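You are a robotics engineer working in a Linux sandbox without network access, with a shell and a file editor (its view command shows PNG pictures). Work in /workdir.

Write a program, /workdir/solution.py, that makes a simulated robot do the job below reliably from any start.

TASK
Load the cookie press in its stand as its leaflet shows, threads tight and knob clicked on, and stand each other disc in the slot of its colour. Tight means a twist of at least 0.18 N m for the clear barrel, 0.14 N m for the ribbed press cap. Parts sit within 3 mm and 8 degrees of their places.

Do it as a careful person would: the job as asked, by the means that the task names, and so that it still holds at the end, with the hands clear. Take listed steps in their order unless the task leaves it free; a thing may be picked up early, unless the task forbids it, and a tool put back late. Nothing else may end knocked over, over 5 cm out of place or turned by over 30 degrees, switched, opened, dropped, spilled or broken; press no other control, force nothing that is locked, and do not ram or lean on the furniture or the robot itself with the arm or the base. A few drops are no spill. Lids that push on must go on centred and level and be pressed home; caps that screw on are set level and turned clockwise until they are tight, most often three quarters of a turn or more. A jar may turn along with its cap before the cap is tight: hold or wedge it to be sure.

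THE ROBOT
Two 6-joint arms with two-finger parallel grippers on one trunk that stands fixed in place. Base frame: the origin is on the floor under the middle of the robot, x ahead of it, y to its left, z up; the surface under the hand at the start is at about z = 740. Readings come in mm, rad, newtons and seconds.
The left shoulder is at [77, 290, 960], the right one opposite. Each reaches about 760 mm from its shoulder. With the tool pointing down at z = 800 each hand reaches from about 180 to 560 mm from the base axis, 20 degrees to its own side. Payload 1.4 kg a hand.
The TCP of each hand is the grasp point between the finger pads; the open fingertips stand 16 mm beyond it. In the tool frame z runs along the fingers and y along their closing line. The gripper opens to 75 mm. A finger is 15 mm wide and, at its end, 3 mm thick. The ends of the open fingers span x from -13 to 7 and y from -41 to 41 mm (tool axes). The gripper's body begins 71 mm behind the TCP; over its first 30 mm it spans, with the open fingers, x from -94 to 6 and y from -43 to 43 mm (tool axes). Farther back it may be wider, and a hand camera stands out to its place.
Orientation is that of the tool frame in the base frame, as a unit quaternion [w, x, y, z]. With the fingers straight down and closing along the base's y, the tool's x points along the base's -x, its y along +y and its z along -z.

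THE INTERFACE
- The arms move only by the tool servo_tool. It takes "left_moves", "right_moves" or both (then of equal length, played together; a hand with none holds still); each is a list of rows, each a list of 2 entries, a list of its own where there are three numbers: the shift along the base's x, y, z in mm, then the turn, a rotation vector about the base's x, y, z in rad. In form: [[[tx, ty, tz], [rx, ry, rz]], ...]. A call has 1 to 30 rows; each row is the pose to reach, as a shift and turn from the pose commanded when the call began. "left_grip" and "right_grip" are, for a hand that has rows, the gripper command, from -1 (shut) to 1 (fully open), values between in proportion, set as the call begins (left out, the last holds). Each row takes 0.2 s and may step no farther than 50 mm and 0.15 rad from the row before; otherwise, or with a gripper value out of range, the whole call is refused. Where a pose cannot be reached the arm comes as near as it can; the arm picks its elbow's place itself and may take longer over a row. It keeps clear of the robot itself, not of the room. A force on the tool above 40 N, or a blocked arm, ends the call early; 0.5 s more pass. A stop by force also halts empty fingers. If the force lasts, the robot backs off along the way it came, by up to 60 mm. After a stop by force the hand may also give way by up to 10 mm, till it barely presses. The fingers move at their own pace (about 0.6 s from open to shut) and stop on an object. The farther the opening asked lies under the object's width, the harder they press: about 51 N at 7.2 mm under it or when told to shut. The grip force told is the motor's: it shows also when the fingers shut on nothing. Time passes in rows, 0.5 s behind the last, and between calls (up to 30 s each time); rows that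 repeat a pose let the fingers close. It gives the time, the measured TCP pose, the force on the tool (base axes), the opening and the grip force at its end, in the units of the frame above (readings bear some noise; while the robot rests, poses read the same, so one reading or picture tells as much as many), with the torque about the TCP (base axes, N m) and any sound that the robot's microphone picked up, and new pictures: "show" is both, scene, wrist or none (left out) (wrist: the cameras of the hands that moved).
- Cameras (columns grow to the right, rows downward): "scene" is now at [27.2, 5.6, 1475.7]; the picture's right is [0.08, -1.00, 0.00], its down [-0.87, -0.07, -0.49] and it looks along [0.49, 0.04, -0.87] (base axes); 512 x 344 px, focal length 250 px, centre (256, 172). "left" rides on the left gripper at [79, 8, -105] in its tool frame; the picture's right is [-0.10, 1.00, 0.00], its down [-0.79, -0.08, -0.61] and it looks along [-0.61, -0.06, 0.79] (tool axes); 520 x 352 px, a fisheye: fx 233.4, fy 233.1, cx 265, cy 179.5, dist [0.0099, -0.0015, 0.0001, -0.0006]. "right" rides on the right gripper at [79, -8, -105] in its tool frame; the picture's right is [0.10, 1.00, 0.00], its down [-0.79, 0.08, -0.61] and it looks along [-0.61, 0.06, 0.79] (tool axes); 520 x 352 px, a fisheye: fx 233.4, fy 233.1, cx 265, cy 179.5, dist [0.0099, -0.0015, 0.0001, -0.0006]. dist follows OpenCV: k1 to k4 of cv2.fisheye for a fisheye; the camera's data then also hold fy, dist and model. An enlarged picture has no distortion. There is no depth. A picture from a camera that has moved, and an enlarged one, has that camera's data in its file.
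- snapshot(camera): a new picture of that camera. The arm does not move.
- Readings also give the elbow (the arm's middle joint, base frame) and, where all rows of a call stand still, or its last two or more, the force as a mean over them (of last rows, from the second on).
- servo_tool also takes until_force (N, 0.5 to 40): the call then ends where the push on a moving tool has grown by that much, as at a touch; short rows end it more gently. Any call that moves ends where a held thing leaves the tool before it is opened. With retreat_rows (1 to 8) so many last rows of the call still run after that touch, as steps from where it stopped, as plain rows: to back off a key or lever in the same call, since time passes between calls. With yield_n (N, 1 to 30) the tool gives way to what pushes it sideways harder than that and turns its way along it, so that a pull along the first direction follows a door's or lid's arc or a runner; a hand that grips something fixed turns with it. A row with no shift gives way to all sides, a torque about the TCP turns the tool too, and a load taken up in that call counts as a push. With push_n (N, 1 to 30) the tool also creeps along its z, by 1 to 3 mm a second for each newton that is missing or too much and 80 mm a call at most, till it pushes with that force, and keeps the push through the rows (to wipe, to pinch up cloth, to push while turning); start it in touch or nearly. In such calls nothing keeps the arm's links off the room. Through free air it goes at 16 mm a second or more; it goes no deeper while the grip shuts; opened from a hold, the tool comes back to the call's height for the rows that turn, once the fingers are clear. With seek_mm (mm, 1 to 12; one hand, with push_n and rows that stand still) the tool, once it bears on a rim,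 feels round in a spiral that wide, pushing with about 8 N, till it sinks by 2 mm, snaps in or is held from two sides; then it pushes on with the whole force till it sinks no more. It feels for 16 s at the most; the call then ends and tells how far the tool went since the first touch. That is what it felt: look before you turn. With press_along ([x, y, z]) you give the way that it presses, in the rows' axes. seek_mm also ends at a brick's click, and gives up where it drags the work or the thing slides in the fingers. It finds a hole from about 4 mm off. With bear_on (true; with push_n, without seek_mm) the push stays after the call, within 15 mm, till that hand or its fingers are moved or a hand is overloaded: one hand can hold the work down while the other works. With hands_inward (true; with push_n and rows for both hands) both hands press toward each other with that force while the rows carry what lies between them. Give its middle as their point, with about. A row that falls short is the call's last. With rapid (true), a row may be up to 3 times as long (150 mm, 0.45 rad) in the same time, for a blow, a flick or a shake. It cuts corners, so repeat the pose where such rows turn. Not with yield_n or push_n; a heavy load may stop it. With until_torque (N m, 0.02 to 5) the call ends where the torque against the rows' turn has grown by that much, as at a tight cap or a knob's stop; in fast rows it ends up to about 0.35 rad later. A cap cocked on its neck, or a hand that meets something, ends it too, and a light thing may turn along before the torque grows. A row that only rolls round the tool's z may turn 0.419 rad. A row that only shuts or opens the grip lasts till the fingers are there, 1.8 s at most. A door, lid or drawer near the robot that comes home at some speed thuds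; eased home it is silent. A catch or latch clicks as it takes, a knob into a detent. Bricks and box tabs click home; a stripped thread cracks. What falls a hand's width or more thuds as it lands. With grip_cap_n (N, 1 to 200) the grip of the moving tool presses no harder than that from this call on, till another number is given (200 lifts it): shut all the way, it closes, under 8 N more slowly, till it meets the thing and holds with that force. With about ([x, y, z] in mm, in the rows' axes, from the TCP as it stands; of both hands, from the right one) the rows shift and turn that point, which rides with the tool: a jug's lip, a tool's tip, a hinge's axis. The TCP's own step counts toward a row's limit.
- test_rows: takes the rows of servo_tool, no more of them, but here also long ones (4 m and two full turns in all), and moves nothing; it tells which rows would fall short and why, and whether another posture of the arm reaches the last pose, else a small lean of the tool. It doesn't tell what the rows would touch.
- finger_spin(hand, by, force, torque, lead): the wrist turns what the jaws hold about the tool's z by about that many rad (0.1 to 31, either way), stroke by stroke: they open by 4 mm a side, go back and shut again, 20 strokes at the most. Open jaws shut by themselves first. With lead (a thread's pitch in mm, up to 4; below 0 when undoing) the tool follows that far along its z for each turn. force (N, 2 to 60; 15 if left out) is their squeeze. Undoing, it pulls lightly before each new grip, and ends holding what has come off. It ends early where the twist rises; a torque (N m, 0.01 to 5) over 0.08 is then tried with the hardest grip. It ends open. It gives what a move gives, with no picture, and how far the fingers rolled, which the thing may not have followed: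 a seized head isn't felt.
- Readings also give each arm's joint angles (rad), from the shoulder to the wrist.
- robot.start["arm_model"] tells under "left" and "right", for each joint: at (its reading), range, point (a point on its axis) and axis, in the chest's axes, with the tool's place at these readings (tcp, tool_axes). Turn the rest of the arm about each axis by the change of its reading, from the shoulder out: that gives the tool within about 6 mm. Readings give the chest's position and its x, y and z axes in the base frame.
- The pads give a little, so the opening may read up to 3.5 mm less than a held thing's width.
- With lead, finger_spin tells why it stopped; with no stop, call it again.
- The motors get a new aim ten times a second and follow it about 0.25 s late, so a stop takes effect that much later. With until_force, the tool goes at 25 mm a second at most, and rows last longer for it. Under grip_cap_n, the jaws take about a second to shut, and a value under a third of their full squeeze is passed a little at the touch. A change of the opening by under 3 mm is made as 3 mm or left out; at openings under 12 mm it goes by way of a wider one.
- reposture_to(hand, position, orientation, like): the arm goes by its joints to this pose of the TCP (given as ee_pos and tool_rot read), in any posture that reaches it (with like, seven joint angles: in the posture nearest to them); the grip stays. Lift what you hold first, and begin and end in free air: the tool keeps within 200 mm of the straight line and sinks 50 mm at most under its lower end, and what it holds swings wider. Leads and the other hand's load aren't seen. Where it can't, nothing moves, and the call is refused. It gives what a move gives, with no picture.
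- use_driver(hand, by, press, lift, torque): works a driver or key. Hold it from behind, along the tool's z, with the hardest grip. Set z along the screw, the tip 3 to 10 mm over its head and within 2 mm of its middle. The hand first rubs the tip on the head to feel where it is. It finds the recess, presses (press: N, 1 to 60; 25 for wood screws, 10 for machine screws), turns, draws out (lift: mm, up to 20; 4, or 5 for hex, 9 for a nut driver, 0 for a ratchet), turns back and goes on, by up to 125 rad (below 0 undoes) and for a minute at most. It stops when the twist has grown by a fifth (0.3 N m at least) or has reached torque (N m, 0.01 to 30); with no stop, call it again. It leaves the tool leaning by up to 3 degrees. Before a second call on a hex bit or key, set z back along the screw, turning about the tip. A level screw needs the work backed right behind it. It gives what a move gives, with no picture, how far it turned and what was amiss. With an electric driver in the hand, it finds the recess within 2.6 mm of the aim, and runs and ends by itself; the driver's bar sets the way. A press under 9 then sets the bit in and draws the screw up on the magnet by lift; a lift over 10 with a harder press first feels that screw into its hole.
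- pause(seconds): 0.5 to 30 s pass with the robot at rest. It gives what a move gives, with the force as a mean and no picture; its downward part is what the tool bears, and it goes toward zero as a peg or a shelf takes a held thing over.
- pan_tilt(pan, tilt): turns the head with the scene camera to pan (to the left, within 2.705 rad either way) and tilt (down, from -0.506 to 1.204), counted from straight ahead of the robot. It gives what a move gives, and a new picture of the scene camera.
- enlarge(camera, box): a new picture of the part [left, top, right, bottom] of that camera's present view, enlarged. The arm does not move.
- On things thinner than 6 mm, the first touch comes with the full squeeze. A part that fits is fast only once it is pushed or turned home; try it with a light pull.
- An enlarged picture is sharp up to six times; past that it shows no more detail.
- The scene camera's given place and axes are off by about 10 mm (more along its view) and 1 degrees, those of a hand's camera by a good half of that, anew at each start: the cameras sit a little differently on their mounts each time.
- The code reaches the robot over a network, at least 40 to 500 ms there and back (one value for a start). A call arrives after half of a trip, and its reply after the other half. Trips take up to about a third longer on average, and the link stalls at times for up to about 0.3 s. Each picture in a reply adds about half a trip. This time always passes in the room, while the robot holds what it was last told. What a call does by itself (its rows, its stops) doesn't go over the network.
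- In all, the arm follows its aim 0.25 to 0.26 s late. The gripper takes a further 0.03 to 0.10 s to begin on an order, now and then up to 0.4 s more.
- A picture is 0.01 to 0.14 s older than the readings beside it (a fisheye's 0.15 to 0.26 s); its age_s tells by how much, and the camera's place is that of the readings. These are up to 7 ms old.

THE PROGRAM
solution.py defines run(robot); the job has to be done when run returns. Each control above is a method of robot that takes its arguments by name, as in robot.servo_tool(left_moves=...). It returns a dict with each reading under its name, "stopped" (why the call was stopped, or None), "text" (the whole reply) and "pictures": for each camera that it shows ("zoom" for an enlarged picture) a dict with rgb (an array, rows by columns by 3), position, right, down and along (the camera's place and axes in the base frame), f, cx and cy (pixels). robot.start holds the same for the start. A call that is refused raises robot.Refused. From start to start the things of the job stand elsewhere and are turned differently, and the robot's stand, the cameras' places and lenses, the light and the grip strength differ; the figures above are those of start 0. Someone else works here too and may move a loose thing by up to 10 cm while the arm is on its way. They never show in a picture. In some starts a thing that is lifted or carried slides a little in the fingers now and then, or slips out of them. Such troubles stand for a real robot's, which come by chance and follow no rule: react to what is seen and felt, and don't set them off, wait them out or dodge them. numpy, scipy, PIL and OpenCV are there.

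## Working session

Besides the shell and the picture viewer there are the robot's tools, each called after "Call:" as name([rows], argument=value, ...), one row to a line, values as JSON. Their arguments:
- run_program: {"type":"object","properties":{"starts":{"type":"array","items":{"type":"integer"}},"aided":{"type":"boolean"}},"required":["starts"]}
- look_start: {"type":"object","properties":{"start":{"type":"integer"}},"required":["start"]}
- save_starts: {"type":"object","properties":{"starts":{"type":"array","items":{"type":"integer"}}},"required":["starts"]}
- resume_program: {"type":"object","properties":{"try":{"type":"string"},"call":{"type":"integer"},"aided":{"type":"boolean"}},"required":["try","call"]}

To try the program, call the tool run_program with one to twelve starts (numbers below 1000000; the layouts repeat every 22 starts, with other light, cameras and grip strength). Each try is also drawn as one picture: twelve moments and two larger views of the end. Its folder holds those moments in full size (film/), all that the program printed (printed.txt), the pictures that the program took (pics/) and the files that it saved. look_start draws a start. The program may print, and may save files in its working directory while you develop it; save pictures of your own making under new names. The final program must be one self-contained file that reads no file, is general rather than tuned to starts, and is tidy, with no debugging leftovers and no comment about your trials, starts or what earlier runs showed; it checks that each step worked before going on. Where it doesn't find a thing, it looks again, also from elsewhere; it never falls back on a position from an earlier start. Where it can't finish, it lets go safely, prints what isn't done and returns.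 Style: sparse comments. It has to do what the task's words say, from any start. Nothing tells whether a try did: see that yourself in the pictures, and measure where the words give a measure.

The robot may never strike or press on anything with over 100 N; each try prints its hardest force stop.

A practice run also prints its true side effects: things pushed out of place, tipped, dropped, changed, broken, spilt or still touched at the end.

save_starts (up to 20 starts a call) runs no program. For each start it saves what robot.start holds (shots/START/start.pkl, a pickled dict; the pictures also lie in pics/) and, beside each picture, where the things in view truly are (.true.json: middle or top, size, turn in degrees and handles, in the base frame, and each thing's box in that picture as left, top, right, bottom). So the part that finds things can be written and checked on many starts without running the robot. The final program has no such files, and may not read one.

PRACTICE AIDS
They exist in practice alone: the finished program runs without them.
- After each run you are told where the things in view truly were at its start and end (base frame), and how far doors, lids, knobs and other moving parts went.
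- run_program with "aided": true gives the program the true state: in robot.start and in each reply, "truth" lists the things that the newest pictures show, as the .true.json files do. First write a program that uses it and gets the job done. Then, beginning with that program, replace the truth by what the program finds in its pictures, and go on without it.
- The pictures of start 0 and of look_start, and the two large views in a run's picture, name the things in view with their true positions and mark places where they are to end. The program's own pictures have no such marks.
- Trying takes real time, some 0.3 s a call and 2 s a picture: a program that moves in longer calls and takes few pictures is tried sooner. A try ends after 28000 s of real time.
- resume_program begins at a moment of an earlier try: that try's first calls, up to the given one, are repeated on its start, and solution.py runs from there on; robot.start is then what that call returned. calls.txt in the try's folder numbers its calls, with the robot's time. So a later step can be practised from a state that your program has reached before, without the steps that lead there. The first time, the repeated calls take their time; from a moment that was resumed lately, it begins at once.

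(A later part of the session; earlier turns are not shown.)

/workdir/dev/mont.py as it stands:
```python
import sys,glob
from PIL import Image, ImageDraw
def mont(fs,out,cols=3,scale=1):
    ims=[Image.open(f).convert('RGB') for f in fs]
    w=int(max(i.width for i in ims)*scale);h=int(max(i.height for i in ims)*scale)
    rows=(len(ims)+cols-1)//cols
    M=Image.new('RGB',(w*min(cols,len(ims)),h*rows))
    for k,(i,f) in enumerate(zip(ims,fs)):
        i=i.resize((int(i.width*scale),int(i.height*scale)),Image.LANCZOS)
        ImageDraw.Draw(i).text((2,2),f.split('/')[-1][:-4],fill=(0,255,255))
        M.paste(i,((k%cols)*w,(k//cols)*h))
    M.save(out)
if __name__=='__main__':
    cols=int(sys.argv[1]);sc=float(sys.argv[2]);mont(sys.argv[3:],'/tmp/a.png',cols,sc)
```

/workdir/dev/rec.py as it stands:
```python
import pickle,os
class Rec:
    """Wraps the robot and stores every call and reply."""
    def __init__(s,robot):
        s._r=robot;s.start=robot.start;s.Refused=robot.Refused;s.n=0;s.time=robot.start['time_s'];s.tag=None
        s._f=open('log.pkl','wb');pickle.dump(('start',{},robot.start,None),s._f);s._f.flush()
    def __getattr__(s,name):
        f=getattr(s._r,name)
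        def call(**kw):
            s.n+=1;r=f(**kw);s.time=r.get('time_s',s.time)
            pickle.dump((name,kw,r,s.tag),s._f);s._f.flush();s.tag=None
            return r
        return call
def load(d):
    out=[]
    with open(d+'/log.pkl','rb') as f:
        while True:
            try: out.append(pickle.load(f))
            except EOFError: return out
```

View /tmp/a.png

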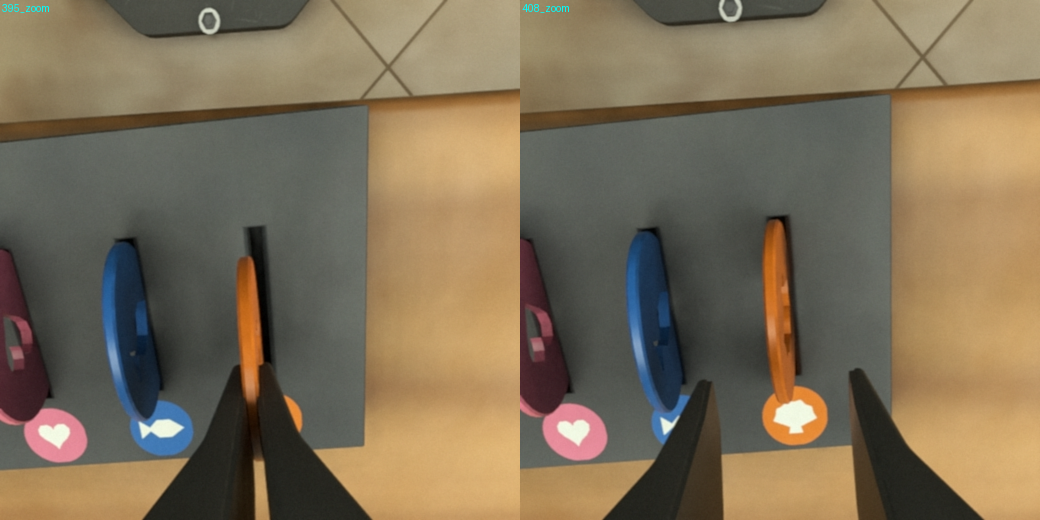

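Call:
run_program(starts=[312,313,314,315,316,317,318,319,320,321,322,323])

```text
start 312: the program ran to its end; ended at 696 s after 414 calls; force stops 0; side effects: none; picture: runs/052_start312/film.png
truly, at the start (base frame, mm): slate press stand middle [428.0, 141.0, 755.0], turned -96.0 degrees; nozzle ring middle [547.0, 339.0, 750.0], turned -162.0 degrees; tree disc middle [298.0, 457.0, 759.0], turned -105.0 degrees; chilled dough log middle [591.0, -206.0, 765.0], turned 87.0 degrees; press piston middle [492.0, -167.0, 779.0], turned -165.0 degrees; star disc middle [560.0, 125.0, 769.0], turned -6.0 degrees; heart disc middle [568.0, 196.0, 769.0], turned -6.0 degrees; shell disc middle [564.0, 160.0, 769.0], turned -6.0 degrees; clear barrel middle [423.0, 359.0, 764.0], turned -77.0 degrees; ribbed press cap middle [297.0, 101.0, 748.0], turned 68.0 degrees; black palm knob middle [407.0, -55.0, 754.0], turned -91.0 degrees; dough coaster middle [325.0, -185.0, 742.0], turned 90.0 degrees; disc rest middle [298.0, 457.0, 749.0], turned 75.0 degrees; white disc holder middle [562.0, 143.0, 749.0], turned -96.0 degrees; purple round plug middle [412.0, 544.0, 746.0], turned -90.0 degrees; purple lead middle [315.0, 570.0, 742.0]
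truly, at the end (base frame, mm): slate press stand middle [428.0, 141.0, 755.0], turned -96.0 degrees; nozzle ring middle [438.0, 226.0, 772.0], turned -158.0 degrees; tree disc middle [437.0, 226.0, 770.0], turned -142.0 degrees; chilled dough log middle [438.0, 225.0, 797.0], turned 120.0 degrees; press piston middle [438.0, 226.0, 861.0], turned -128.0 degrees; star disc middle [427.0, 136.0, 772.0], turned -7.0 degrees; heart disc middle [425.0, 101.0, 772.0], turned 174.0 degrees; fish disc middle [421.0, 67.0, 772.0], turned 174.0 degrees; shell disc middle [417.0, 32.0, 772.0], turned 174.0 degrees; clear barrel middle [438.0, 226.0, 819.0], turned -123.0 degrees; ribbed press cap middle [438.0, 226.0, 864.0], turned 105.0 degrees; black palm knob middle [438.0, 226.0, 902.0], turned -52.0 degrees; disc rest middle [298.0, 457.0, 749.0], turned 75.0 degrees; purple lead middle [315.0, 570.0, 742.0]; blue lead middle [314.0, 686.0, 742.0]; purple round plug middle [412.0, 544.0, 746.0], turned -90.0 degrees

start 313: the program ran to its end; ended at 673 s after 406 calls; force stops 0; side effects: none; picture: runs/052_start313/film.png
truly, at the start (base frame, mm): slate press stand middle [381.0, -48.0, 755.0], turned -91.0 degrees; nozzle ring middle [280.0, 126.0, 750.0], turned -89.0 degrees; tree disc middle [270.0, 215.0, 759.0], turned -114.0 degrees; chilled dough log middle [432.0, -299.0, 765.0], turned 83.0 degrees; press piston middle [253.0, -225.0, 779.0], turned -10.0 degrees; star disc middle [528.0, -96.0, 769.0], turned 12.0 degrees; heart disc middle [514.0, -26.0, 769.0], turned 12.0 degrees; fish disc middle [536.0, -132.0, 769.0], turned 12.0 degrees; shell disc middle [521.0, -61.0, 769.0], turned 12.0 degrees; clear barrel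 middle [553.0, 131.0, 764.0], turned -106.0 degrees; ribbed press cap middle [235.0, -43.0, 748.0], turned 53.0 degrees; black palm knob middle [252.0, -412.0, 754.0], turned 73.0 degrees; disc rest middle [270.0, 215.0, 749.0], turned 66.0 degrees; white disc holder middle [525.0, -79.0, 749.0], turned -78.0 degrees; dough coaster middle [325.0, -385.0, 742.0], turned 90.0 degrees; purple round plug middle [413.0, 344.0, 746.0], turned -90.0 degrees
truly, at the end (base frame, mm): slate press stand middle [381.0, -47.0, 755.0], turned -91.0 degrees; nozzle ring middle [382.0, 38.0, 772.0], turned -93.0 degrees; tree disc middle [383.0, 38.0, 770.0], turned -119.0 degrees; chilled dough log middle [382.0, 38.0, 797.0], turned 128.0 degrees; press piston middle [383.0, 38.0, 861.0], turned -42.0 degrees; star disc middle [382.0, -53.0, 772.0], turned -1.0 degrees; heart disc middle [381.0, -88.0, 772.0], turned 179.0 degrees; fish disc middle [381.0, -123.0, 772.0], turned 179.0 degrees; shell disc middle [379.0, -157.0, 772.0], turned 179.0 degrees; clear barrel middle [382.0, 38.0, 819.0], turned 87.0 degrees; ribbed press cap middle [382.0, 38.0, 864.0], turned -24.0 degrees; black palm knob middle [383.0, 38.0, 902.0], turned -152.0 degrees; blue lead middle [315.0, 486.0, 742.0]; purple lead middle [315.0, 370.0, 742.0]; dough coaster middle [325.0, -385.0, 742.0], turned 90.0 degrees; disc rest middle [270.0, 215.0, 749.0], turned 66.0 degrees

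start 314: the program ran to its end; ended at 837 s after 530 calls; force stops 0; side effects: none; picture: runs/052_start314/film.png
truly, at the start (base frame, mm): slate press stand middle [448.0, -150.0, 755.0], turned -93.0 degrees; nozzle ring middle [324.0, -14.0, 750.0], turned 34.0 degrees; tree disc middle [350.0, 206.0, 759.0], turned -116.0 degrees; chilled dough log middle [320.0, -195.0, 765.0], turned -165.0 degrees; press piston middle [341.0, -303.0, 779.0], turned -100.0 degrees; star disc middle [581.0, -178.0, 769.0], turned 7.0 degrees; heart disc middle [572.0, -106.0, 769.0], turned 7.0 degrees; fish disc middle [586.0, -214.0, 769.0], turned 7.0 degrees; shell disc middle [577.0, -142.0, 769.0], turned 7.0 degrees; clear barrel middle [472.0, 122.0, 764.0], turned 169.0 degrees; ribbed press cap middle [477.0, -403.0, 748.0], turned -170.0 degrees; black palm knob middle [616.0, -412.0, 754.0], turned 51.0 degrees; disc rest middle [350.0, 206.0, 749.0], turned 64.0 degrees; dough coaster middle [375.0, -435.0, 742.0], turned 90.0 degrees; white disc holder middle [579.0, -160.0, 749.0], turned -83.0 degrees; purple lead middle [365.0, 320.0, 742.0]
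truly, at the end (base frame, mm): slate press stand middle [448.0, -150.0, 755.0], turned -93.0 degrees; nozzle ring middle [453.0, -65.0, 772.0], turned 25.0 degrees; chilled dough log middle [453.0, -64.0, 797.0], turned -165.0 degrees; press piston middle [453.0, -65.0, 861.0], turned -74.0 degrees; star disc middle [447.0, -155.0, 772.0], turned -3.0 degrees; heart disc middle [447.0, -190.0, 772.0], turned 177.0 degrees; fish disc middle [445.0, -225.0, 772.0], turned 177.0 degrees; shell disc middle [441.0, -259.0, 772.0], turned 177.0 degrees; clear barrel middle [453.0, -65.0, 819.0], turned 0.0 degrees; ribbed press cap middle [453.0, -65.0, 864.0], turned -130.0 degrees; black palm knob middle [453.0, -65.0, 902.0], turned 92.0 degrees; dough coaster middle [375.0, -435.0, 742.0], turned 90.0 degrees; blue lead middle [365.0, 436.0, 742.0]; purple lead middle [365.0, 320.0, 742.0]; blue flat plug middle [462.0, 462.0, 745.0], turned -90.0 degrees

start 315: the program ran to its end; ended at 685 s after 384 calls; force stops 0; side effects: none; picture: runs/052_start315/film.png
truly, at the start (base frame, mm): slate press stand middle [399.0, 39.0, 755.0], turned -87.0 degrees; nozzle ring middle [273.0, 59.0, 750.0], turned -146.0 degrees; tree disc middle [369.0, 247.0, 759.0], turned -127.0 degrees; chilled dough log middle [396.0, -309.0, 765.0], turned 180.0 degrees; press piston middle [238.0, -211.0, 779.0], turned 96.0 degrees; star disc middle [516.0, -30.0, 769.0], turned -7.0 degrees; heart disc middle [525.0, 41.0, 769.0], turned -7.0 degrees; shell disc middle [521.0, 6.0, 769.0], turned -7.0 degrees; clear barrel middle [572.0, 159.0, 764.0], turned 86.0 degrees; ribbed press cap middle [432.0, -159.0, 748.0], turned -163.0 degrees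; black palm knob middle [349.0, -186.0, 754.0], turned 140.0 degrees; dough coaster middle [325.0, -285.0, 742.0], turned 90.0 degrees; white disc holder middle [519.0, -12.0, 749.0], turned -97.0 degrees; disc rest middle [369.0, 247.0, 749.0], turned 53.0 degrees; cookie press leaflet middle [706.0, 21.0, 873.0], turned -95.0 degrees
truly, at the end (base frame, mm): slate press stand middle [400.0, 39.0, 755.0], turned -87.0 degrees; nozzle ring middle [395.0, 124.0, 772.0], turned -148.0 degrees; tree disc middle [395.0, 124.0, 770.0], turned -141.0 degrees; chilled dough log middle [395.0, 123.0, 797.0], turned -126.0 degrees; press piston middle [395.0, 124.0, 861.0], turned 158.0 degrees; star disc middle [401.0, 34.0, 772.0], turned -177.0 degrees; heart disc middle [403.0, -1.0, 772.0], turned -176.0 degrees; fish disc middle [405.0, -36.0, 772.0], turned -177.0 degrees; shell disc middle [407.0, -71.0, 772.0], turned -177.0 degrees; clear barrel middle [395.0, 124.0, 819.0], turned -124.0 degrees; ribbed press cap middle [395.0, 124.0, 864.0], turned -134.0 degrees; black palm knob middle [395.0, 124.0, 902.0], turned 173.0 degrees; purple lead middle [315.0, 470.0, 742.0]; blue lead middle [315.0, 586.0, 742.0]; dough coaster middle [325.0, -285.0, 742.0], turned 90.0 degrees; purple round plug middle [413.0, 444.0, 746.0], turned -90.0 degrees

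start 316: the program ran to its end; ended at 843 s after 410 calls; force stops 0; side effects: none; picture: runs/052_start316/film.png
truly, at the start (base frame, mm): slate press stand middle [402.0, -28.0, 755.0], turned 92.0 degrees; nozzle ring middle [505.0, 122.0, 750.0], turned -96.0 degrees; tree disc middle [288.0, 109.0, 759.0], turned -83.0 degrees; chilled dough log middle [416.0, -438.0, 765.0], turned -139.0 degrees; press piston middle [331.0, -212.0, 779.0], turned -116.0 degrees; star disc middle [523.0, -51.0, 769.0], turned 0.0 degrees; heart disc middle [523.0, 21.0, 769.0], turned 0.0 degrees; fish disc middle [523.0, -87.0, 769.0], turned 0.0 degrees; shell disc middle [523.0, -15.0, 769.0], turned 0.0 degrees; clear barrel middle [467.0, 206.0, 764.0], turned -156.0 degrees; ribbed press cap middle [288.0, -82.0, 748.0], turned -96.0 degrees; black palm knob middle [497.0, -326.0, 754.0], turned 33.0 degrees; disc rest middle [288.0, 109.0, 749.0], turned 97.0 degrees; dough coaster middle [325.0, -385.0, 742.0], turned 90.0 degrees; white disc holder middle [523.0, -33.0, 749.0], turned -90.0 degrees; purple lead middle [315.0, 370.0, 742.0]
truly, at the end (base frame, mm): slate press stand middle [402.0, -28.0, 755.0], turned 92.0 degrees; nozzle ring middle [405.0, -113.0, 772.0], turned -150.0 degrees; tree disc middle [404.0, -112.0, 770.0], turned -102.0 degrees; chilled dough log middle [405.0, -114.0, 797.0], turned -93.0 degrees; press piston middle [405.0, -113.0, 861.0], turned -116.0 degrees; star disc middle [401.0, -23.0, 772.0], turned 2.0 degrees; heart disc middle [401.0, 11.0, 772.0], turned 173.0 degrees; fish disc middle [399.0, 47.0, 772.0], turned -178.0 degrees; shell disc middle [399.0, 83.0, 772.0], turned -178.0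 degrees; clear barrel middle [405.0, -113.0, 819.0], turned 3.0 degrees; ribbed press cap middle [405.0, -113.0, 864.0], turned -141.0 degrees; black palm knob middle [405.0, -113.0, 902.0], turned 50.0 degrees; blue lead middle [315.0, 486.0, 742.0]; purple lead middle [315.0, 370.0, 742.0]; dough coaster middle [325.0, -385.0, 742.0], turned 90.0 degrees; blue round plug middle [413.0, 460.0, 746.0], turned -90.0 degrees

start 317: the program ran to its end; ended at 596 s after 355 calls; force stops 0; side effects: none; picture: runs/052_start317/film.png
truly, at the start (base frame, mm): slate press stand middle [457.0, 56.0, 755.0], turned 53.0 degrees; nozzle ring middle [515.0, 260.0, 750.0], turned -94.0 degrees; tree disc middle [425.0, 320.0, 759.0], turned -90.0 degrees; chilled dough log middle [355.0, -309.0, 765.0], turned 148.0 degrees; press piston middle [467.0, -130.0, 779.0], turned -165.0 degrees; star disc middle [632.0, 40.0, 769.0], turned 3.0 degrees; heart disc middle [628.0, 112.0, 769.0], turned 3.0 degrees; fish disc middle [634.0, 4.0, 769.0], turned 3.0 degrees; shell disc middle [630.0, 76.0, 769.0], turned 3.0 degrees; clear barrel middle [338.0, 333.0, 764.0], turned 54.0 degrees; ribbed press cap middle [588.0, -275.0, 748.0], turned 38.0 degrees; black palm knob middle [634.0, -126.0, 754.0], turned -167.0 degrees; disc rest middle [425.0, 320.0, 749.0], turned 90.0 degrees; dough coaster middle [425.0, -285.0, 742.0], turned 90.0 degrees; purple lead middle [415.0, 470.0, 742.0]; purple round plug middle [513.0, 444.0, 746.0], turned -90.0 degrees
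truly, at the end (base frame, mm): slate press stand middle [457.0, 56.0, 755.0], turned 53.0 degrees; nozzle ring middle [406.0, -12.0, 772.0], turned -129.0 degrees; tree disc middle [406.0, -12.0, 770.0], turned -147.0 degrees; chilled dough log middle [407.0, -12.0, 797.0], turned -161.0 degrees; press piston middle [407.0, -12.0, 861.0], turned -157.0 degrees; star disc middle [461.0, 59.0, 772.0], turned 144.0 degrees; heart disc middle [482.0, 87.0, 772.0], turned 143.0 degrees; fish disc middle [502.0, 117.0, 772.0], turned 143.0 degrees; shell disc middle [523.0, 144.0, 772.0], turned 143.0 degrees; clear barrel middle [406.0, -12.0, 819.0], turned 128.0 degrees; ribbed press cap middle [406.0, -12.0, 864.0], turned 74.0 degrees; black palm knob middle [407.0, -12.0, 902.0], turned -145.0 degrees; purple lead middle [415.0, 470.0, 742.0]; blue lead middle [414.0, 586.0, 742.0]; disc rest middle [425.0, 320.0, 749.0], turned 90.0 degrees; dough coaster middle [425.0, -285.0, 742.0], turned 90.0 degrees

start 318: the program ran to its end; ended at 712 s after 398 calls; force stops 0; side effects: none; picture: runs/052_start318/film.png
truly, at the start (base frame, mm): slate press stand middle [410.0, 39.0, 755.0], turned -91.0 degrees; nozzle ring middle [304.0, 357.0, 750.0], turned -7.0 degrees; tree disc middle [407.0, 366.0, 759.0], turned -98.0 degrees; chilled dough log middle [588.0, -306.0, 765.0], turned 82.0 degrees; press piston middle [263.0, -206.0, 779.0], turned -161.0 degrees; star disc middle [534.0, 14.0, 769.0], turned 6.0 degrees; heart disc middle [526.0, 86.0, 769.0], turned 6.0 degrees; fish disc middle [538.0, -21.0, 769.0], turned 6.0 degrees; shell disc middle [530.0, 50.0, 769.0], turned 6.0 degrees; clear barrel middle [461.0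, 241.0, 764.0], turned 160.0 degrees; ribbed press cap middle [276.0, -37.0, 748.0], turned 133.0 degrees; black palm knob middle [441.0, -179.0, 754.0], turned 65.0 degrees; dough coaster middle [325.0, -285.0, 742.0], turned 90.0 degrees; white disc holder middle [532.0, 32.0, 749.0], turned -84.0 degrees; disc rest middle [407.0, 366.0, 749.0], turned 82.0 degrees; cookie press leaflet middle [698.0, -29.0, 873.0], turned -86.0 degrees
truly, at the end (base frame, mm): slate press stand middle [410.0, 39.0, 755.0], turned -91.0 degrees; nozzle ring middle [412.0, 124.0, 772.0], turned -33.0 degrees; tree disc middle [412.0, 124.0, 770.0], turned -101.0 degrees; chilled dough log middle [411.0, 123.0, 797.0], turned 123.0 degrees; press piston middle [412.0, 124.0, 861.0], turned -118.0 degrees; star disc middle [409.0, 33.0, 772.0], turned -1.0 degrees; heart disc middle [409.0, -1.0, 772.0], turned 179.0 degrees; fish disc middle [410.0, -36.0, 772.0], turned 179.0 degrees; shell disc middle [409.0, -72.0, 772.0], turned 179.0 degrees; clear barrel middle [412.0, 124.0, 819.0], turned 44.0 degrees; ribbed press cap middle [412.0, 124.0, 864.0], turned 160.0 degrees; black palm knob middle [412.0, 124.0, 902.0], turned 94.0 degrees; purple lead middle [315.0, 470.0, 742.0]; blue lead middle [315.0, 586.0, 742.0]; dough coaster middle [325.0, -285.0, 742.0], turned 90.0 degrees; purple round plug middle [413.0, 444.0, 746.0], turned -90.0 degrees

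start 319: the program ran to its end; ended at 690 s after 417 calls; force stops 0; side effects: none; picture: runs/052_start319/film.png
truly, at the start (base frame, mm): slate press stand middle [400.0, -14.0, 755.0], turned -135.0 degrees; nozzle ring middle [571.0, 244.0, 750.0], turned 99.0 degrees; tree disc middle [389.0, 244.0, 759.0], turned -88.0 degrees; chilled dough log middle [306.0, -340.0, 765.0], turned 178.0 degrees; press piston middle [360.0, -190.0, 779.0], turned -35.0 degrees; star disc middle [593.0, -12.0, 769.0], turned -7.0 degrees; heart disc middle [602.0, 60.0, 769.0], turned -7.0 degrees; fish disc middle [588.0, -48.0, 769.0], turned -7.0 degrees; shell disc middle [597.0, 24.0, 769.0], turned -7.0 degrees; clear barrel middle [399.0, 350.0, 765.0], turned -4.0 degrees; ribbed press cap middle [460.0, -227.0, 748.0], turned -50.0 degrees; black palm knob middle [551.0, -262.0, 754.0], turned 33.0 degrees; disc rest middle [389.0, 244.0, 749.0], turned 92.0 degrees; dough coaster middle [375.0, -335.0, 742.0], turned 90.0 degrees; purple round plug middle [463.0, 394.0, 746.0], turned -90.0 degrees; purple lead middle [365.0, 420.0, 742.0]
truly, at the end (base frame, mm): slate press stand middle [400.0, -14.0, 755.0], turned -135.0 degrees; nozzle ring middle [461.0, 46.0, 772.0], turned 43.0 degrees; tree disc middle [460.0, 46.0, 770.0], turned -86.0 degrees; chilled dough log middle [462.0, 47.0, 797.0], turned -93.0 degrees; press piston middle [461.0, 47.0, 861.0], turned -7.0 degrees; star disc middle [396.0, -17.0, 772.0], turned -45.0 degrees; heart disc middle [373.0, -43.0, 772.0], turned 135.0 degrees; fish disc middle [348.0, -68.0, 772.0], turned 135.0 degrees; shell disc middle [323.0, -92.0, 772.0], turned 135.0 degrees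; clear barrel middle [461.0, 46.0, 819.0], turned 121.0 degrees; ribbed press cap middle [461.0, 46.0, 864.0], turned -22.0 degrees; black palm knob middle [461.0, 47.0, 902.0], turned 78.0 degrees; purple lead middle [365.0, 420.0, 742.0]; blue lead middle [364.0, 536.0, 742.0]; dough coaster middle [375.0, -335.0, 742.0], turned 90.0 degrees; purple flat plug middle [462.0, 446.0, 745.0], turned -90.0 degrees

start 320: the program ran to its end; ended at 616 s after 360 calls; force stops 0; side effects: none; picture: runs/052_start320/film.png
truly, at the start (base frame, mm): slate press stand middle [343.0, -40.0, 755.0], turned 97.0 degrees; nozzle ring middle [536.0, 163.0, 750.0], turned -5.0 degrees; tree disc middle [367.0, 222.0, 759.0], turned -109.0 degrees; chilled dough log middle [428.0, -226.0, 765.0], turned 101.0 degrees; press piston middle [587.0, -268.0, 779.0], turned -39.0 degrees; star disc middle [490.0, 11.0, 769.0], turned 11.0 degrees; heart disc middle [476.0, 82.0, 769.0], turned 11.0 degrees; fish disc middle [497.0, -24.0, 769.0], turned 11.0 degrees; shell disc middle [483.0, 47.0, 769.0], turned 11.0 degrees; clear barrel middle [604.0, 39.0, 764.0], turned 169.0 degrees; ribbed press cap middle [465.0, -147.0, 748.0], turned 63.0 degrees; black palm knob middle [305.0, -257.0, 754.0], turned -166.0 degrees; disc rest middle [367.0, 222.0, 749.0], turned 71.0 degrees; white disc holder middle [487.0, 29.0, 749.0], turned -79.0 degrees; dough coaster middle [375.0, -385.0, 742.0], turned 90.0 degrees; purple lead middle [365.0, 370.0, 742.0]
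truly, at the end (base frame, mm): slate press stand middle [343.0, -40.0, 755.0], turned 97.0 degrees; nozzle ring middle [354.0, -125.0, 772.0], turned -25.0 degrees; tree disc middle [354.0, -125.0, 770.0], turned -146.0 degrees; chilled dough log middle [354.0, -125.0, 797.0], turned 122.0 degrees; star disc middle [341.0, -36.0, 772.0], turned 8.0 degrees; heart disc middle [339.0, -1.0, 772.0], turned -173.0 degrees; fish disc middle [335.0, 34.0, 772.0], turned -173.0 degrees; shell disc middle [330.0, 69.0, 772.0], turned -173.0 degrees; clear barrel middle [354.0, -125.0, 819.0], turned -5.0 degrees; ribbed press cap middle [354.0, -125.0, 864.0], turned 84.0 degrees; black palm knob middle [354.0, -125.0, 902.0], turned -145.0 degrees; blue lead middle [365.0, 486.0, 742.0]; purple lead middle [365.0, 370.0, 742.0]; dough coaster middle [375.0, -385.0, 742.0], turned 90.0 degrees; blue round plug middle [463.0, 460.0, 746.0], turned -90.0 degrees; blue flat plug middle [462.0, 512.0, 745.0], turned -90.0 degrees

start 321: the program ran to its end; ended at 800 s after 405 calls; force stops 0; side effects: none; picture: runs/052_start321/film.png
truly, at the start (base frame, mm): slate press stand middle [421.0, -9.0, 755.0], turned -83.0 degrees; nozzle ring middle [285.0, 311.0, 750.0], turned -60.0 degrees; tree disc middle [274.0, 199.0, 759.0], turned -59.0 degrees; chilled dough log middle [466.0, -194.0, 765.0], turned -77.0 degrees; press piston middle [610.0, -347.0, 779.0], turned -67.0 degrees; star disc middle [548.0, -115.0, 769.0], turned 1.0 degrees; heart disc middle [546.0, -43.0, 769.0], turned 1.0 degrees; fish disc middle [549.0, -151.0, 769.0], turned 1.0 degrees; shell disc middle [547.0, -79.0, 769.0], turned 1.0 degrees; clear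 barrel middle [438.0, 252.0, 764.0], turned -16.0 degrees; ribbed press cap middle [267.0, -108.0, 748.0], turned 33.0 degrees; black palm knob middle [291.0, -193.0, 754.0], turned -16.0 degrees; disc rest middle [274.0, 199.0, 749.0], turned 121.0 degrees; dough coaster middle [325.0, -335.0, 742.0], turned 90.0 degrees; purple round plug middle [413.0, 394.0, 746.0], turned -90.0 degrees; purple lead middle [315.0, 420.0, 742.0]
truly, at the end (base frame, mm): slate press stand middle [421.0, -9.0, 755.0], turned -83.0 degrees; nozzle ring middle [411.0, 75.0, 772.0], turned -145.0 degrees; tree disc middle [411.0, 75.0, 770.0], turned -50.0 degrees; chilled dough log middle [411.0, 75.0, 797.0], turned -66.0 degrees; press piston middle [412.0, 75.0, 861.0], turned -18.0 degrees; heart disc middle [425.0, -49.0, 772.0], turned -173.0 degrees; fish disc middle [430.0, -84.0, 772.0], turned -173.0 degrees; shell disc middle [436.0, -118.0, 772.0], turned -173.0 degrees; clear barrel middle [411.0, 75.0, 819.0], turned 136.0 degrees; ribbed press cap middle [411.0, 75.0, 864.0], turned 112.0 degrees; black palm knob middle [412.0, 75.0, 902.0], turned 6.0 degrees; purple lead middle [315.0, 420.0, 742.0]; blue lead middle [315.0, 536.0, 742.0]; dough coaster middle [325.0, -335.0, 742.0], turned 90.0 degrees; blue round plug middle [413.0, 510.0, 746.0], turned -90.0 degrees; purple flat plug middle [412.0, 446.0, 745.0], turned -90.0 degrees

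start 322: the program ran to its end; ended at 642 s after 391 calls; force stops 0; side effects: none; picture: runs/052_start322/film.png
truly, at the start (base frame, mm): slate press stand middle [359.0, -54.0, 755.0], turned 92.0 degrees; nozzle ring middle [647.0, 366.0, 750.0], turned 73.0 degrees; tree disc middle [389.0, 336.0, 759.0], turned -98.0 degrees; chilled dough log middle [525.0, 4.0, 765.0], turned -116.0 degrees; press piston middle [574.0, -219.0, 779.0], turned -151.0 degrees; star disc middle [518.0, 123.0, 769.0], turned -29.0 degrees; heart disc middle [553.0, 186.0, 769.0], turned -29.0 degrees; fish disc middle [501.0, 92.0, 769.0], turned -29.0 degrees; shell disc middle [536.0, 155.0, 769.0], turned -29.0 degrees; clear barrel middle [395.0, 177.0, 764.0], turned 119.0 degrees; ribbed press cap middle [608.0, -9.0, 748.0], turned -177.0 degrees; black palm knob middle [707.0, -280.0, 754.0], turned -87.0 degrees; purple lead middle [415.0, 470.0, 742.0]; dough coaster middle [425.0, -285.0, 742.0], turned 90.0 degrees; blue lead middle [415.0, 586.0, 742.0]; disc rest middle [389.0, 336.0, 749.0], turned 82.0 degrees
truly, at the end (base frame, mm): slate press stand middle [359.0, -54.0, 755.0], turned 92.0 degrees; nozzle ring middle [361.0, -139.0, 772.0], turned -29.0 degrees; tree disc middle [361.0, -138.0, 770.0], turned -174.0 degrees; chilled dough log middle [362.0, -139.0, 797.0], turned -144.0 degrees; press piston middle [362.0, -138.0, 861.0], turned -136.0 degrees; star disc middle [359.0, -48.0, 772.0], turned 2.0 degrees; heart disc middle [358.0, -13.0, 772.0], turned -178.0 degrees; fish disc middle [357.0, 21.0, 772.0], turned -178.0 degrees; shell disc middle [355.0, 56.0, 772.0], turned -178.0 degrees; clear barrel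 middle [361.0, -139.0, 819.0], turned 33.0 degrees; ribbed press cap middle [361.0, -139.0, 864.0], turned -178.0 degrees; black palm knob middle [362.0, -138.0, 902.0], turned -55.0 degrees; purple lead middle [415.0, 470.0, 742.0]; disc rest middle [389.0, 336.0, 749.0], turned 82.0 degrees; blue lead middle [415.0, 586.0, 742.0]; dough coaster middle [425.0, -285.0, 742.0], turned 90.0 degrees

start 323: the program ran to its end; ended at 740 s after 434 calls; force stops 0; side effects: none; picture: runs/052_start323/film.png
truly, at the start (base frame, mm): slate press stand middle [405.0, 15.0, 755.0], turned -90.0 degrees; nozzle ring middle [522.0, 163.0, 750.0], turned 11.0 degrees; tree disc middle [444.0, 370.0, 759.0], turned -91.0 degrees; chilled dough log middle [457.0, -205.0, 765.0], turned -154.0 degrees; press piston middle [349.0, -212.0, 779.0], turned -101.0 degrees; heart disc middle [510.0, 77.0, 769.0], turned -4.0 degrees; fish disc middle [503.0, -31.0, 769.0], turned -4.0 degrees; shell disc middle [508.0, 41.0, 769.0], turned -4.0 degrees; clear barrel middle [390.0, 223.0, 764.0], turned 174.0 degrees; ribbed press cap middle [285.0, 96.0, 748.0], turned 103.0 degrees; black palm knob middle [608.0, -249.0, 754.0], turned -66.0 degrees; dough coaster middle [325.0, -285.0, 742.0], turned 90.0 degrees; white disc holder middle [507.0, 23.0, 749.0], turned -94.0 degrees; disc rest middle [444.0, 370.0, 749.0], turned 89.0 degrees; purple round plug middle [413.0, 444.0, 746.0], turned -90.0 degrees; purple lead middle [315.0, 470.0, 742.0]
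truly, at the end (base frame, mm): slate press stand middle [405.0, 15.0, 755.0], turned -90.0 degrees; nozzle ring middle [405.0, 100.0, 772.0], turned 28.0 degrees; tree disc middle [406.0, 100.0, 770.0], turned -47.0 degrees; chilled dough log middle [406.0, 101.0, 797.0], turned -137.0 degrees; press piston middle [406.0, 100.0, 861.0], turned -74.0 degrees; star disc middle [404.0, 10.0, 772.0], turned 1.0 degrees; heart disc middle [404.0, -25.0, 772.0], turned -180.0 degrees; fish disc middle [404.0, -60.0, 772.0], turned 180.0 degrees; shell disc middle [406.0, -95.0, 772.0], turned -180.0 degrees; clear barrel middle [405.0, 100.0, 819.0], turned 70.0 degrees; ribbed press cap middle [405.0, 100.0, 864.0], turned 146.0 degrees; black palm knob middle [406.0, 100.0, 902.0], turned -22.0 degrees; purple lead middle [315.0, 470.0, 742.0]; blue lead middle [314.0, 586.0, 742.0]; dough coaster middle [325.0, -285.0, 742.0], turned 90.0 degrees; purple round plug middle [413.0, 444.0, 746.0], turned -90.0 degrees
```

```bash
cd /workdir && . dev/env; cat runs/052_start*/printed.txt | head; for d in runs/051_* runs/052_*; do echo "$d pans: $(grep pan_tilt $d/calls.txt | awk '{printf "%s@%s ",$1,$2}')"; done; ls runs/052_start321/pics | tail -4; cat dev/events.py | head -30
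```

```text
runs/051_start300 pans: 7@9.6 33@70.0 
runs/051_start301 pans: 7@11.6 
runs/051_start302 pans: 7@12.1 
runs/051_start303 pans: 7@11.5 
runs/051_start304 pans: 7@11.5 111@219.5 
runs/051_start305 pans: 7@10.6 
runs/051_start306 pans: 7@10.6 
runs/051_start307 pans: 7@9.4 
runs/051_start308 pans: 7@11.4 
runs/051_start309 pans: 7@10.2 205@372.3 
runs/051_start310 pans: 7@11.2 
runs/051_start311 pans: 7@9.8 
runs/052_start312 pans: 7@10.6 
runs/052_start313 pans: 7@10.0 
runs/052_start314 pans: 7@9.7 118@158.4 213@280.2 223@307.5 
runs/052_start315 pans: 7@9.7 
runs/052_start316 pans: 7@12.4 
runs/052_start317 pans: 7@10.1 
runs/052_start318 pans: 7@10.5 
runs/052_start319 pans: 7@9.5 
runs/052_start320 pans: 7@10.0 
runs/052_start321 pans: 7@11.7 
runs/052_start322 pans: 7@9.6 274@474.5 
runs/052_start323 pans: 7@10.1 
444_zoom.json
444_zoom.png
453_zoom.json
453_zoom.png
import sys,glob,numpy as np
from rec import load
for d in sorted(g for p in sys.argv[1:] for g in glob.glob('/workdir/runs/'+p)):
    last={};touched={}
    for i,(k,kw,r,t) in enumerate(load(d)):
        if r.get('stopped') and 'torque' not in r['stopped']: print(d[-11:],i,r['stopped'][:70])
        if 'heard' in r.get('text','') and 'snap' not in r['text']: print(d[-11:],i,[l for l in r['text'].split('\n') if 'heard' in l])
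        tips=[np.array(r[s+'_ee_pos']) for s in('left','right') if s+'_ee_pos' in r]
        for n,(j,x) in last.items():
            if any(np.linalg.norm(p-x['centre'])<60 for p in tips): touched[n]=True
        for x in r.get('truth') or []:
            n=x['name']
            if n in last and not touched.get(n) and np.linalg.norm(np.subtract(x['centre'],last[n][1]['centre']))>4:
                j,o=last[n];print(d[-11:],j,i,n,o['centre'],o.get('yaw'),o.get('tilt'),'->',x['centre'],x.get('yaw'),x.get('tilt'))
            last[n]=i,x;touched[n]=any(np.linalg.norm(p-x['centre'])<90 for p in tips)
```

```bash
cd /workdir && . dev/env; sed -n 18,40p runs/051_start300/calls.txt | tr '\n' ';'; echo; ls runs/051_start300/pics/*.png | head -30 | xargs -n1 basename | tr '\n' ' '; echo; cat runs/051_start300/pics/$(ls runs/051_start300/pics | grep json | sed -n 12p) | head -c 700; echo; for a in "051_start304 98 112" "051_start309 190 206" "052_start314 104 119" "052_start314 198 224" "052_start322 260 275"; do set -- $a; echo "== $1"; sed -n $2,$3p runs/$1/calls.txt | awk '{printf "%s %s %s; ",$1,$2,substr($4,1,5)}'; echo; done
```

```text
18 32.9 s snapshot;19 40.8 s servo_tool;20 46.9 s servo_tool;21 47.0 s enlarge;22 48.5 s servo_tool;23 50.1 s servo_tool;24 50.9 s servo_tool;25 52.6 s servo_tool;26 53.8 s servo_tool;27 58.3 s servo_tool;28 58.4 s enlarge;29 60.7 s servo_tool;30 60.8 s enlarge;31 63.2 s servo_tool;32 68.9 s servo_tool;33 70.0 s pan_tilt;34 70.2 s enlarge;35 70.3 s enlarge;36 78.3 s servo_tool;37 78.4 s enlarge;38 80.7 s servo_tool;39 80.7 s enlarge;40 82.3 s servo_tool;
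000_left.png 000_right.png 000_scene.png 001_zoom.png 004_zoom.png 008_scene.png 009_zoom.png 010_zoom.png 013_left.png 015_left.png 019_right.png 022_right.png 027_zoom.png 036_zoom.png 038_zoom.png 042_scene.png 043_zoom.png 044_zoom.png 047_zoom.png 049_zoom.png 059_zoom.png 062_zoom.png 065_zoom.png 071_zoom.png 074_zoom.png 079_zoom.png 097_zoom.png 099_zoom.png 100_zoom.png 101_zoom.png 
{"position": [358.2, -173.3, 1026.9], "right": [-0.9998, 0.0158, -0.0139], "down": [0.0046, 0.811, 0.5851], "along": [0.0206, 0.5849, -0.8109], "f": 233.4, "cx": 265.0, "cy": 179.5, "fy": 233.1, "dist": [0.0099, -0.0015, 0.0001, -0.0006], "model": "fisheye", "age_s": 0.195}
== 051_start304
98 189.5 servo; 99 191.3 servo; 100 195.2 servo; 101 195.5 enlar; 102 197.4 servo; 103 199.2 servo; 104 200.2 servo; 105 201.4 servo; 106 203.4 servo; 107 209.8 servo; 108 210.1 enlar; 109 212.4 servo; 110 218.2 servo; 111 219.5 pan_t; 112 219.9 enlar; 
== 051_start309
190 337.8 servo; 191 339.7 servo; 192 341.4 servo; 193 344.6 servo; 194 344.8 enlar; 195 346.6 servo; 196 348.1 servo; 197 349.0 servo; 198 350.1 servo; 199 352.0 servo; 200 357.3 servo; 201 363.0 servo; 202 363.2 enlar; 203 365.7 servo; 204 371.1 servo; 205 372.3 pan_t; 206 372.6 enlar; 
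== 052_start314
104 136.0 servo; 105 136.9 servo; 106 138.9 servo; 107 140.1 servo; 108 141.9 servo; 109 144.6 servo; 110 144.7 enlar; 111 146.5 servo; 112 148.1 servo; 113 148.8 servo; 114 150.2 servo; 115 151.5 servo; 116 153.3 servo; 117 157.3 servo; 118 158.4 pan_t; 119 158.4 enlar; 
== 052_start314
198 255.2 enlar; 199 256.9 servo; 200 257.9 servo; 201 259.8 servo; 202 261.0 servo; 203 262.7 servo; 204 265.4 servo; 205 265.4 enlar; 206 267.3 servo; 207 268.8 servo; 208 269.6 servo; 209 271.4 servo; 210 272.8 servo; 211 274.5 servo; 212 279.1 servo; 213 280.2 pan_t; 214 280.2 enlar; 215 280.3 enlar; 216 287.6 servo; 217 287.7 enlar; 218 295.0 servo; 219 299.8 servo; 220 299.9 enlar; 221 302.1 servo; 222 306.5 servo; 223 307.5 pan_t; 224 307.6 enlar; 
== 052_start322
260 454.2 servo; 261 455.6 servo; 262 456.9 servo; 263 458.3 servo; 264 459.6 servo; 265 461.0 servo; 266 462.4 servo; 267 463.7 servo; 268 464.9 servo; 269 465.9 servo; 270 467.2 servo; 271 467.3 enlar; 272 469.4 servo; 273 473.5 servo; 274 474.5 pan_t; 275 474.6 enlar; 
```

```bash
cd /workdir && . dev/env; cat > /tmp/around.py <<'E'
import sys,glob,os,subprocess
files=[]
for spec in sys.argv[1:]:
    run,k,b,a=spec.split(':');fs=sorted(glob.glob(f'runs/{run}/pics/*.png'))
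    i=[j for j,f in enumerate(fs) if f.endswith('_scene.png')][int(k)]
    files+=[f for f in fs[i-int(b):i]]+fs[i+1:i+1+int(a)]
print([f[9:17]+os.path.basename(f) for f in files])
subprocess.run(['python3','dev/mont.py','4','0.6']+files)
E
python3 /tmp/around.py 051_start300:2:3:1 051_start304:2:3:1 051_start309:2:3:1 052_start322:2:3:1
```

```text
['start300027_zoom.png', 'start300036_zoom.png', 'start300038_zoom.png', 'start300043_zoom.png', 'start304116_zoom.png', 'start304124_zoom.png', 'start304132_zoom.png', 'start304136_zoom.png', 'start309220_zoom.png', 'start309230_zoom.png', 'start309239_zoom.png', 'start309243_zoom.png', 'start322291_zoom.png', 'start322293_zoom.png', 'start322310_zoom.png', 'start322314_zoom.png']
```

View /tmp/a.png

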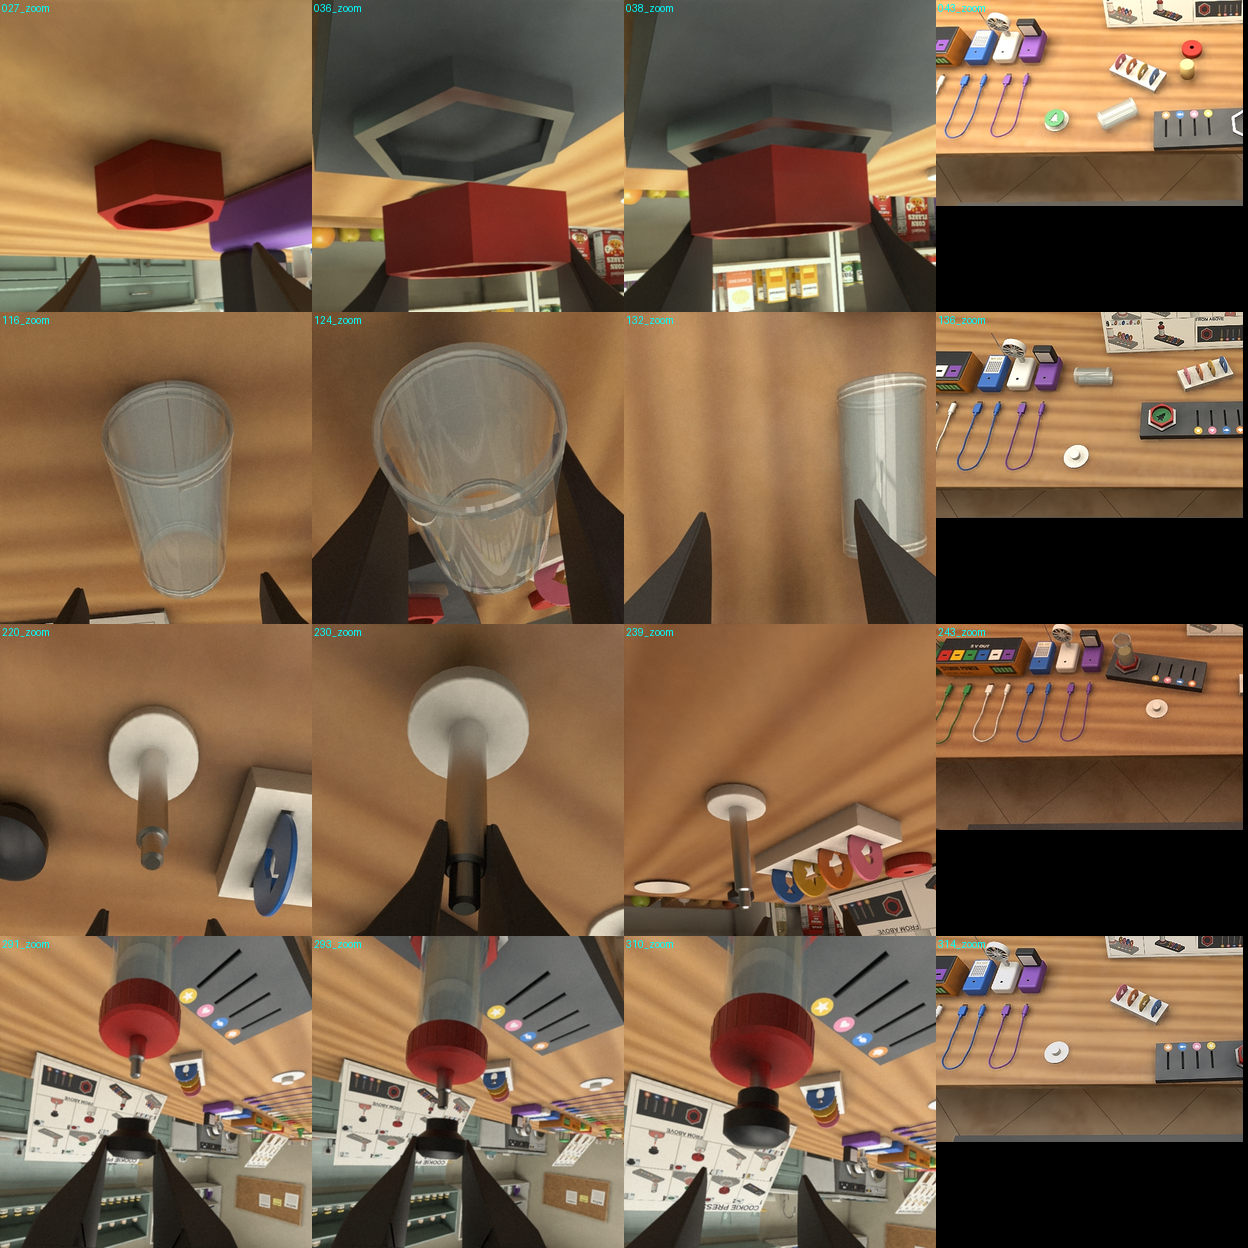

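```bash
cd /workdir && . dev/env; sed -n 252,305p runs/052_start322/calls.txt | awk '{printf "%s %s %s; ",$1,$2,substr($4,1,5)}'; echo; python3 /tmp/around.py 052_start322:2:0:4 052_start314:2:3:1 052_start314:3:3:1 052_start314:4:2:2
```

```text
252 444.7 servo; 253 444.8 enlar; 254 446.9 servo; 255 447.0 enlar; 256 448.4 servo; 257 449.4 servo; 258 451.9 servo; 259 452.9 servo; 260 454.2 servo; 261 455.6 servo; 262 456.9 servo; 263 458.3 servo; 264 459.6 servo; 265 461.0 servo; 266 462.4 servo; 267 463.7 servo; 268 464.9 servo; 269 465.9 servo; 270 467.2 servo; 271 467.3 enlar; 272 469.4 servo; 273 473.5 servo; 274 474.5 pan_t; 275 474.6 enlar; 276 474.6 enlar; 277 481.6 servo; 278 481.6 enlar; 279 483.1 servo; 280 484.8 servo; 281 485.6 servo; 282 486.6 servo; 283 488.1 servo; 284 489.5 servo; 285 490.8 servo; 286 492.2 servo; 287 493.5 servo; 288 494.9 servo; 289 495.9 servo; 290 497.0 servo; 291 498.6 servo; 292 498.6 enlar; 293 508.3 servo; 294 512.7 servo; 295 512.8 enlar; 296 514.3 servo; 297 516.1 servo; 298 516.8 servo; 299 517.8 servo; 300 518.8 servo; 301 519.7 servo; 302 521.7 servo; 303 523.0 servo; 304 525.7 servo; 305 525.8 enlar; 
['start322314_zoom.png', 'start322315_zoom.png', 'start322317_zoom.png', 'start322331_zoom.png', 'start314114_zoom.png', 'start314123_zoom.png', 'start314132_zoom.png', 'start314142_zoom.png', 'start314220_zoom.png', 'start314229_zoom.png', 'start314237_zoom.png', 'start314247_zoom.png', 'start314250_zoom.png', 'start314254_zoom.png', 'start314258_zoom.png', 'start314259_zoom.png']
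```

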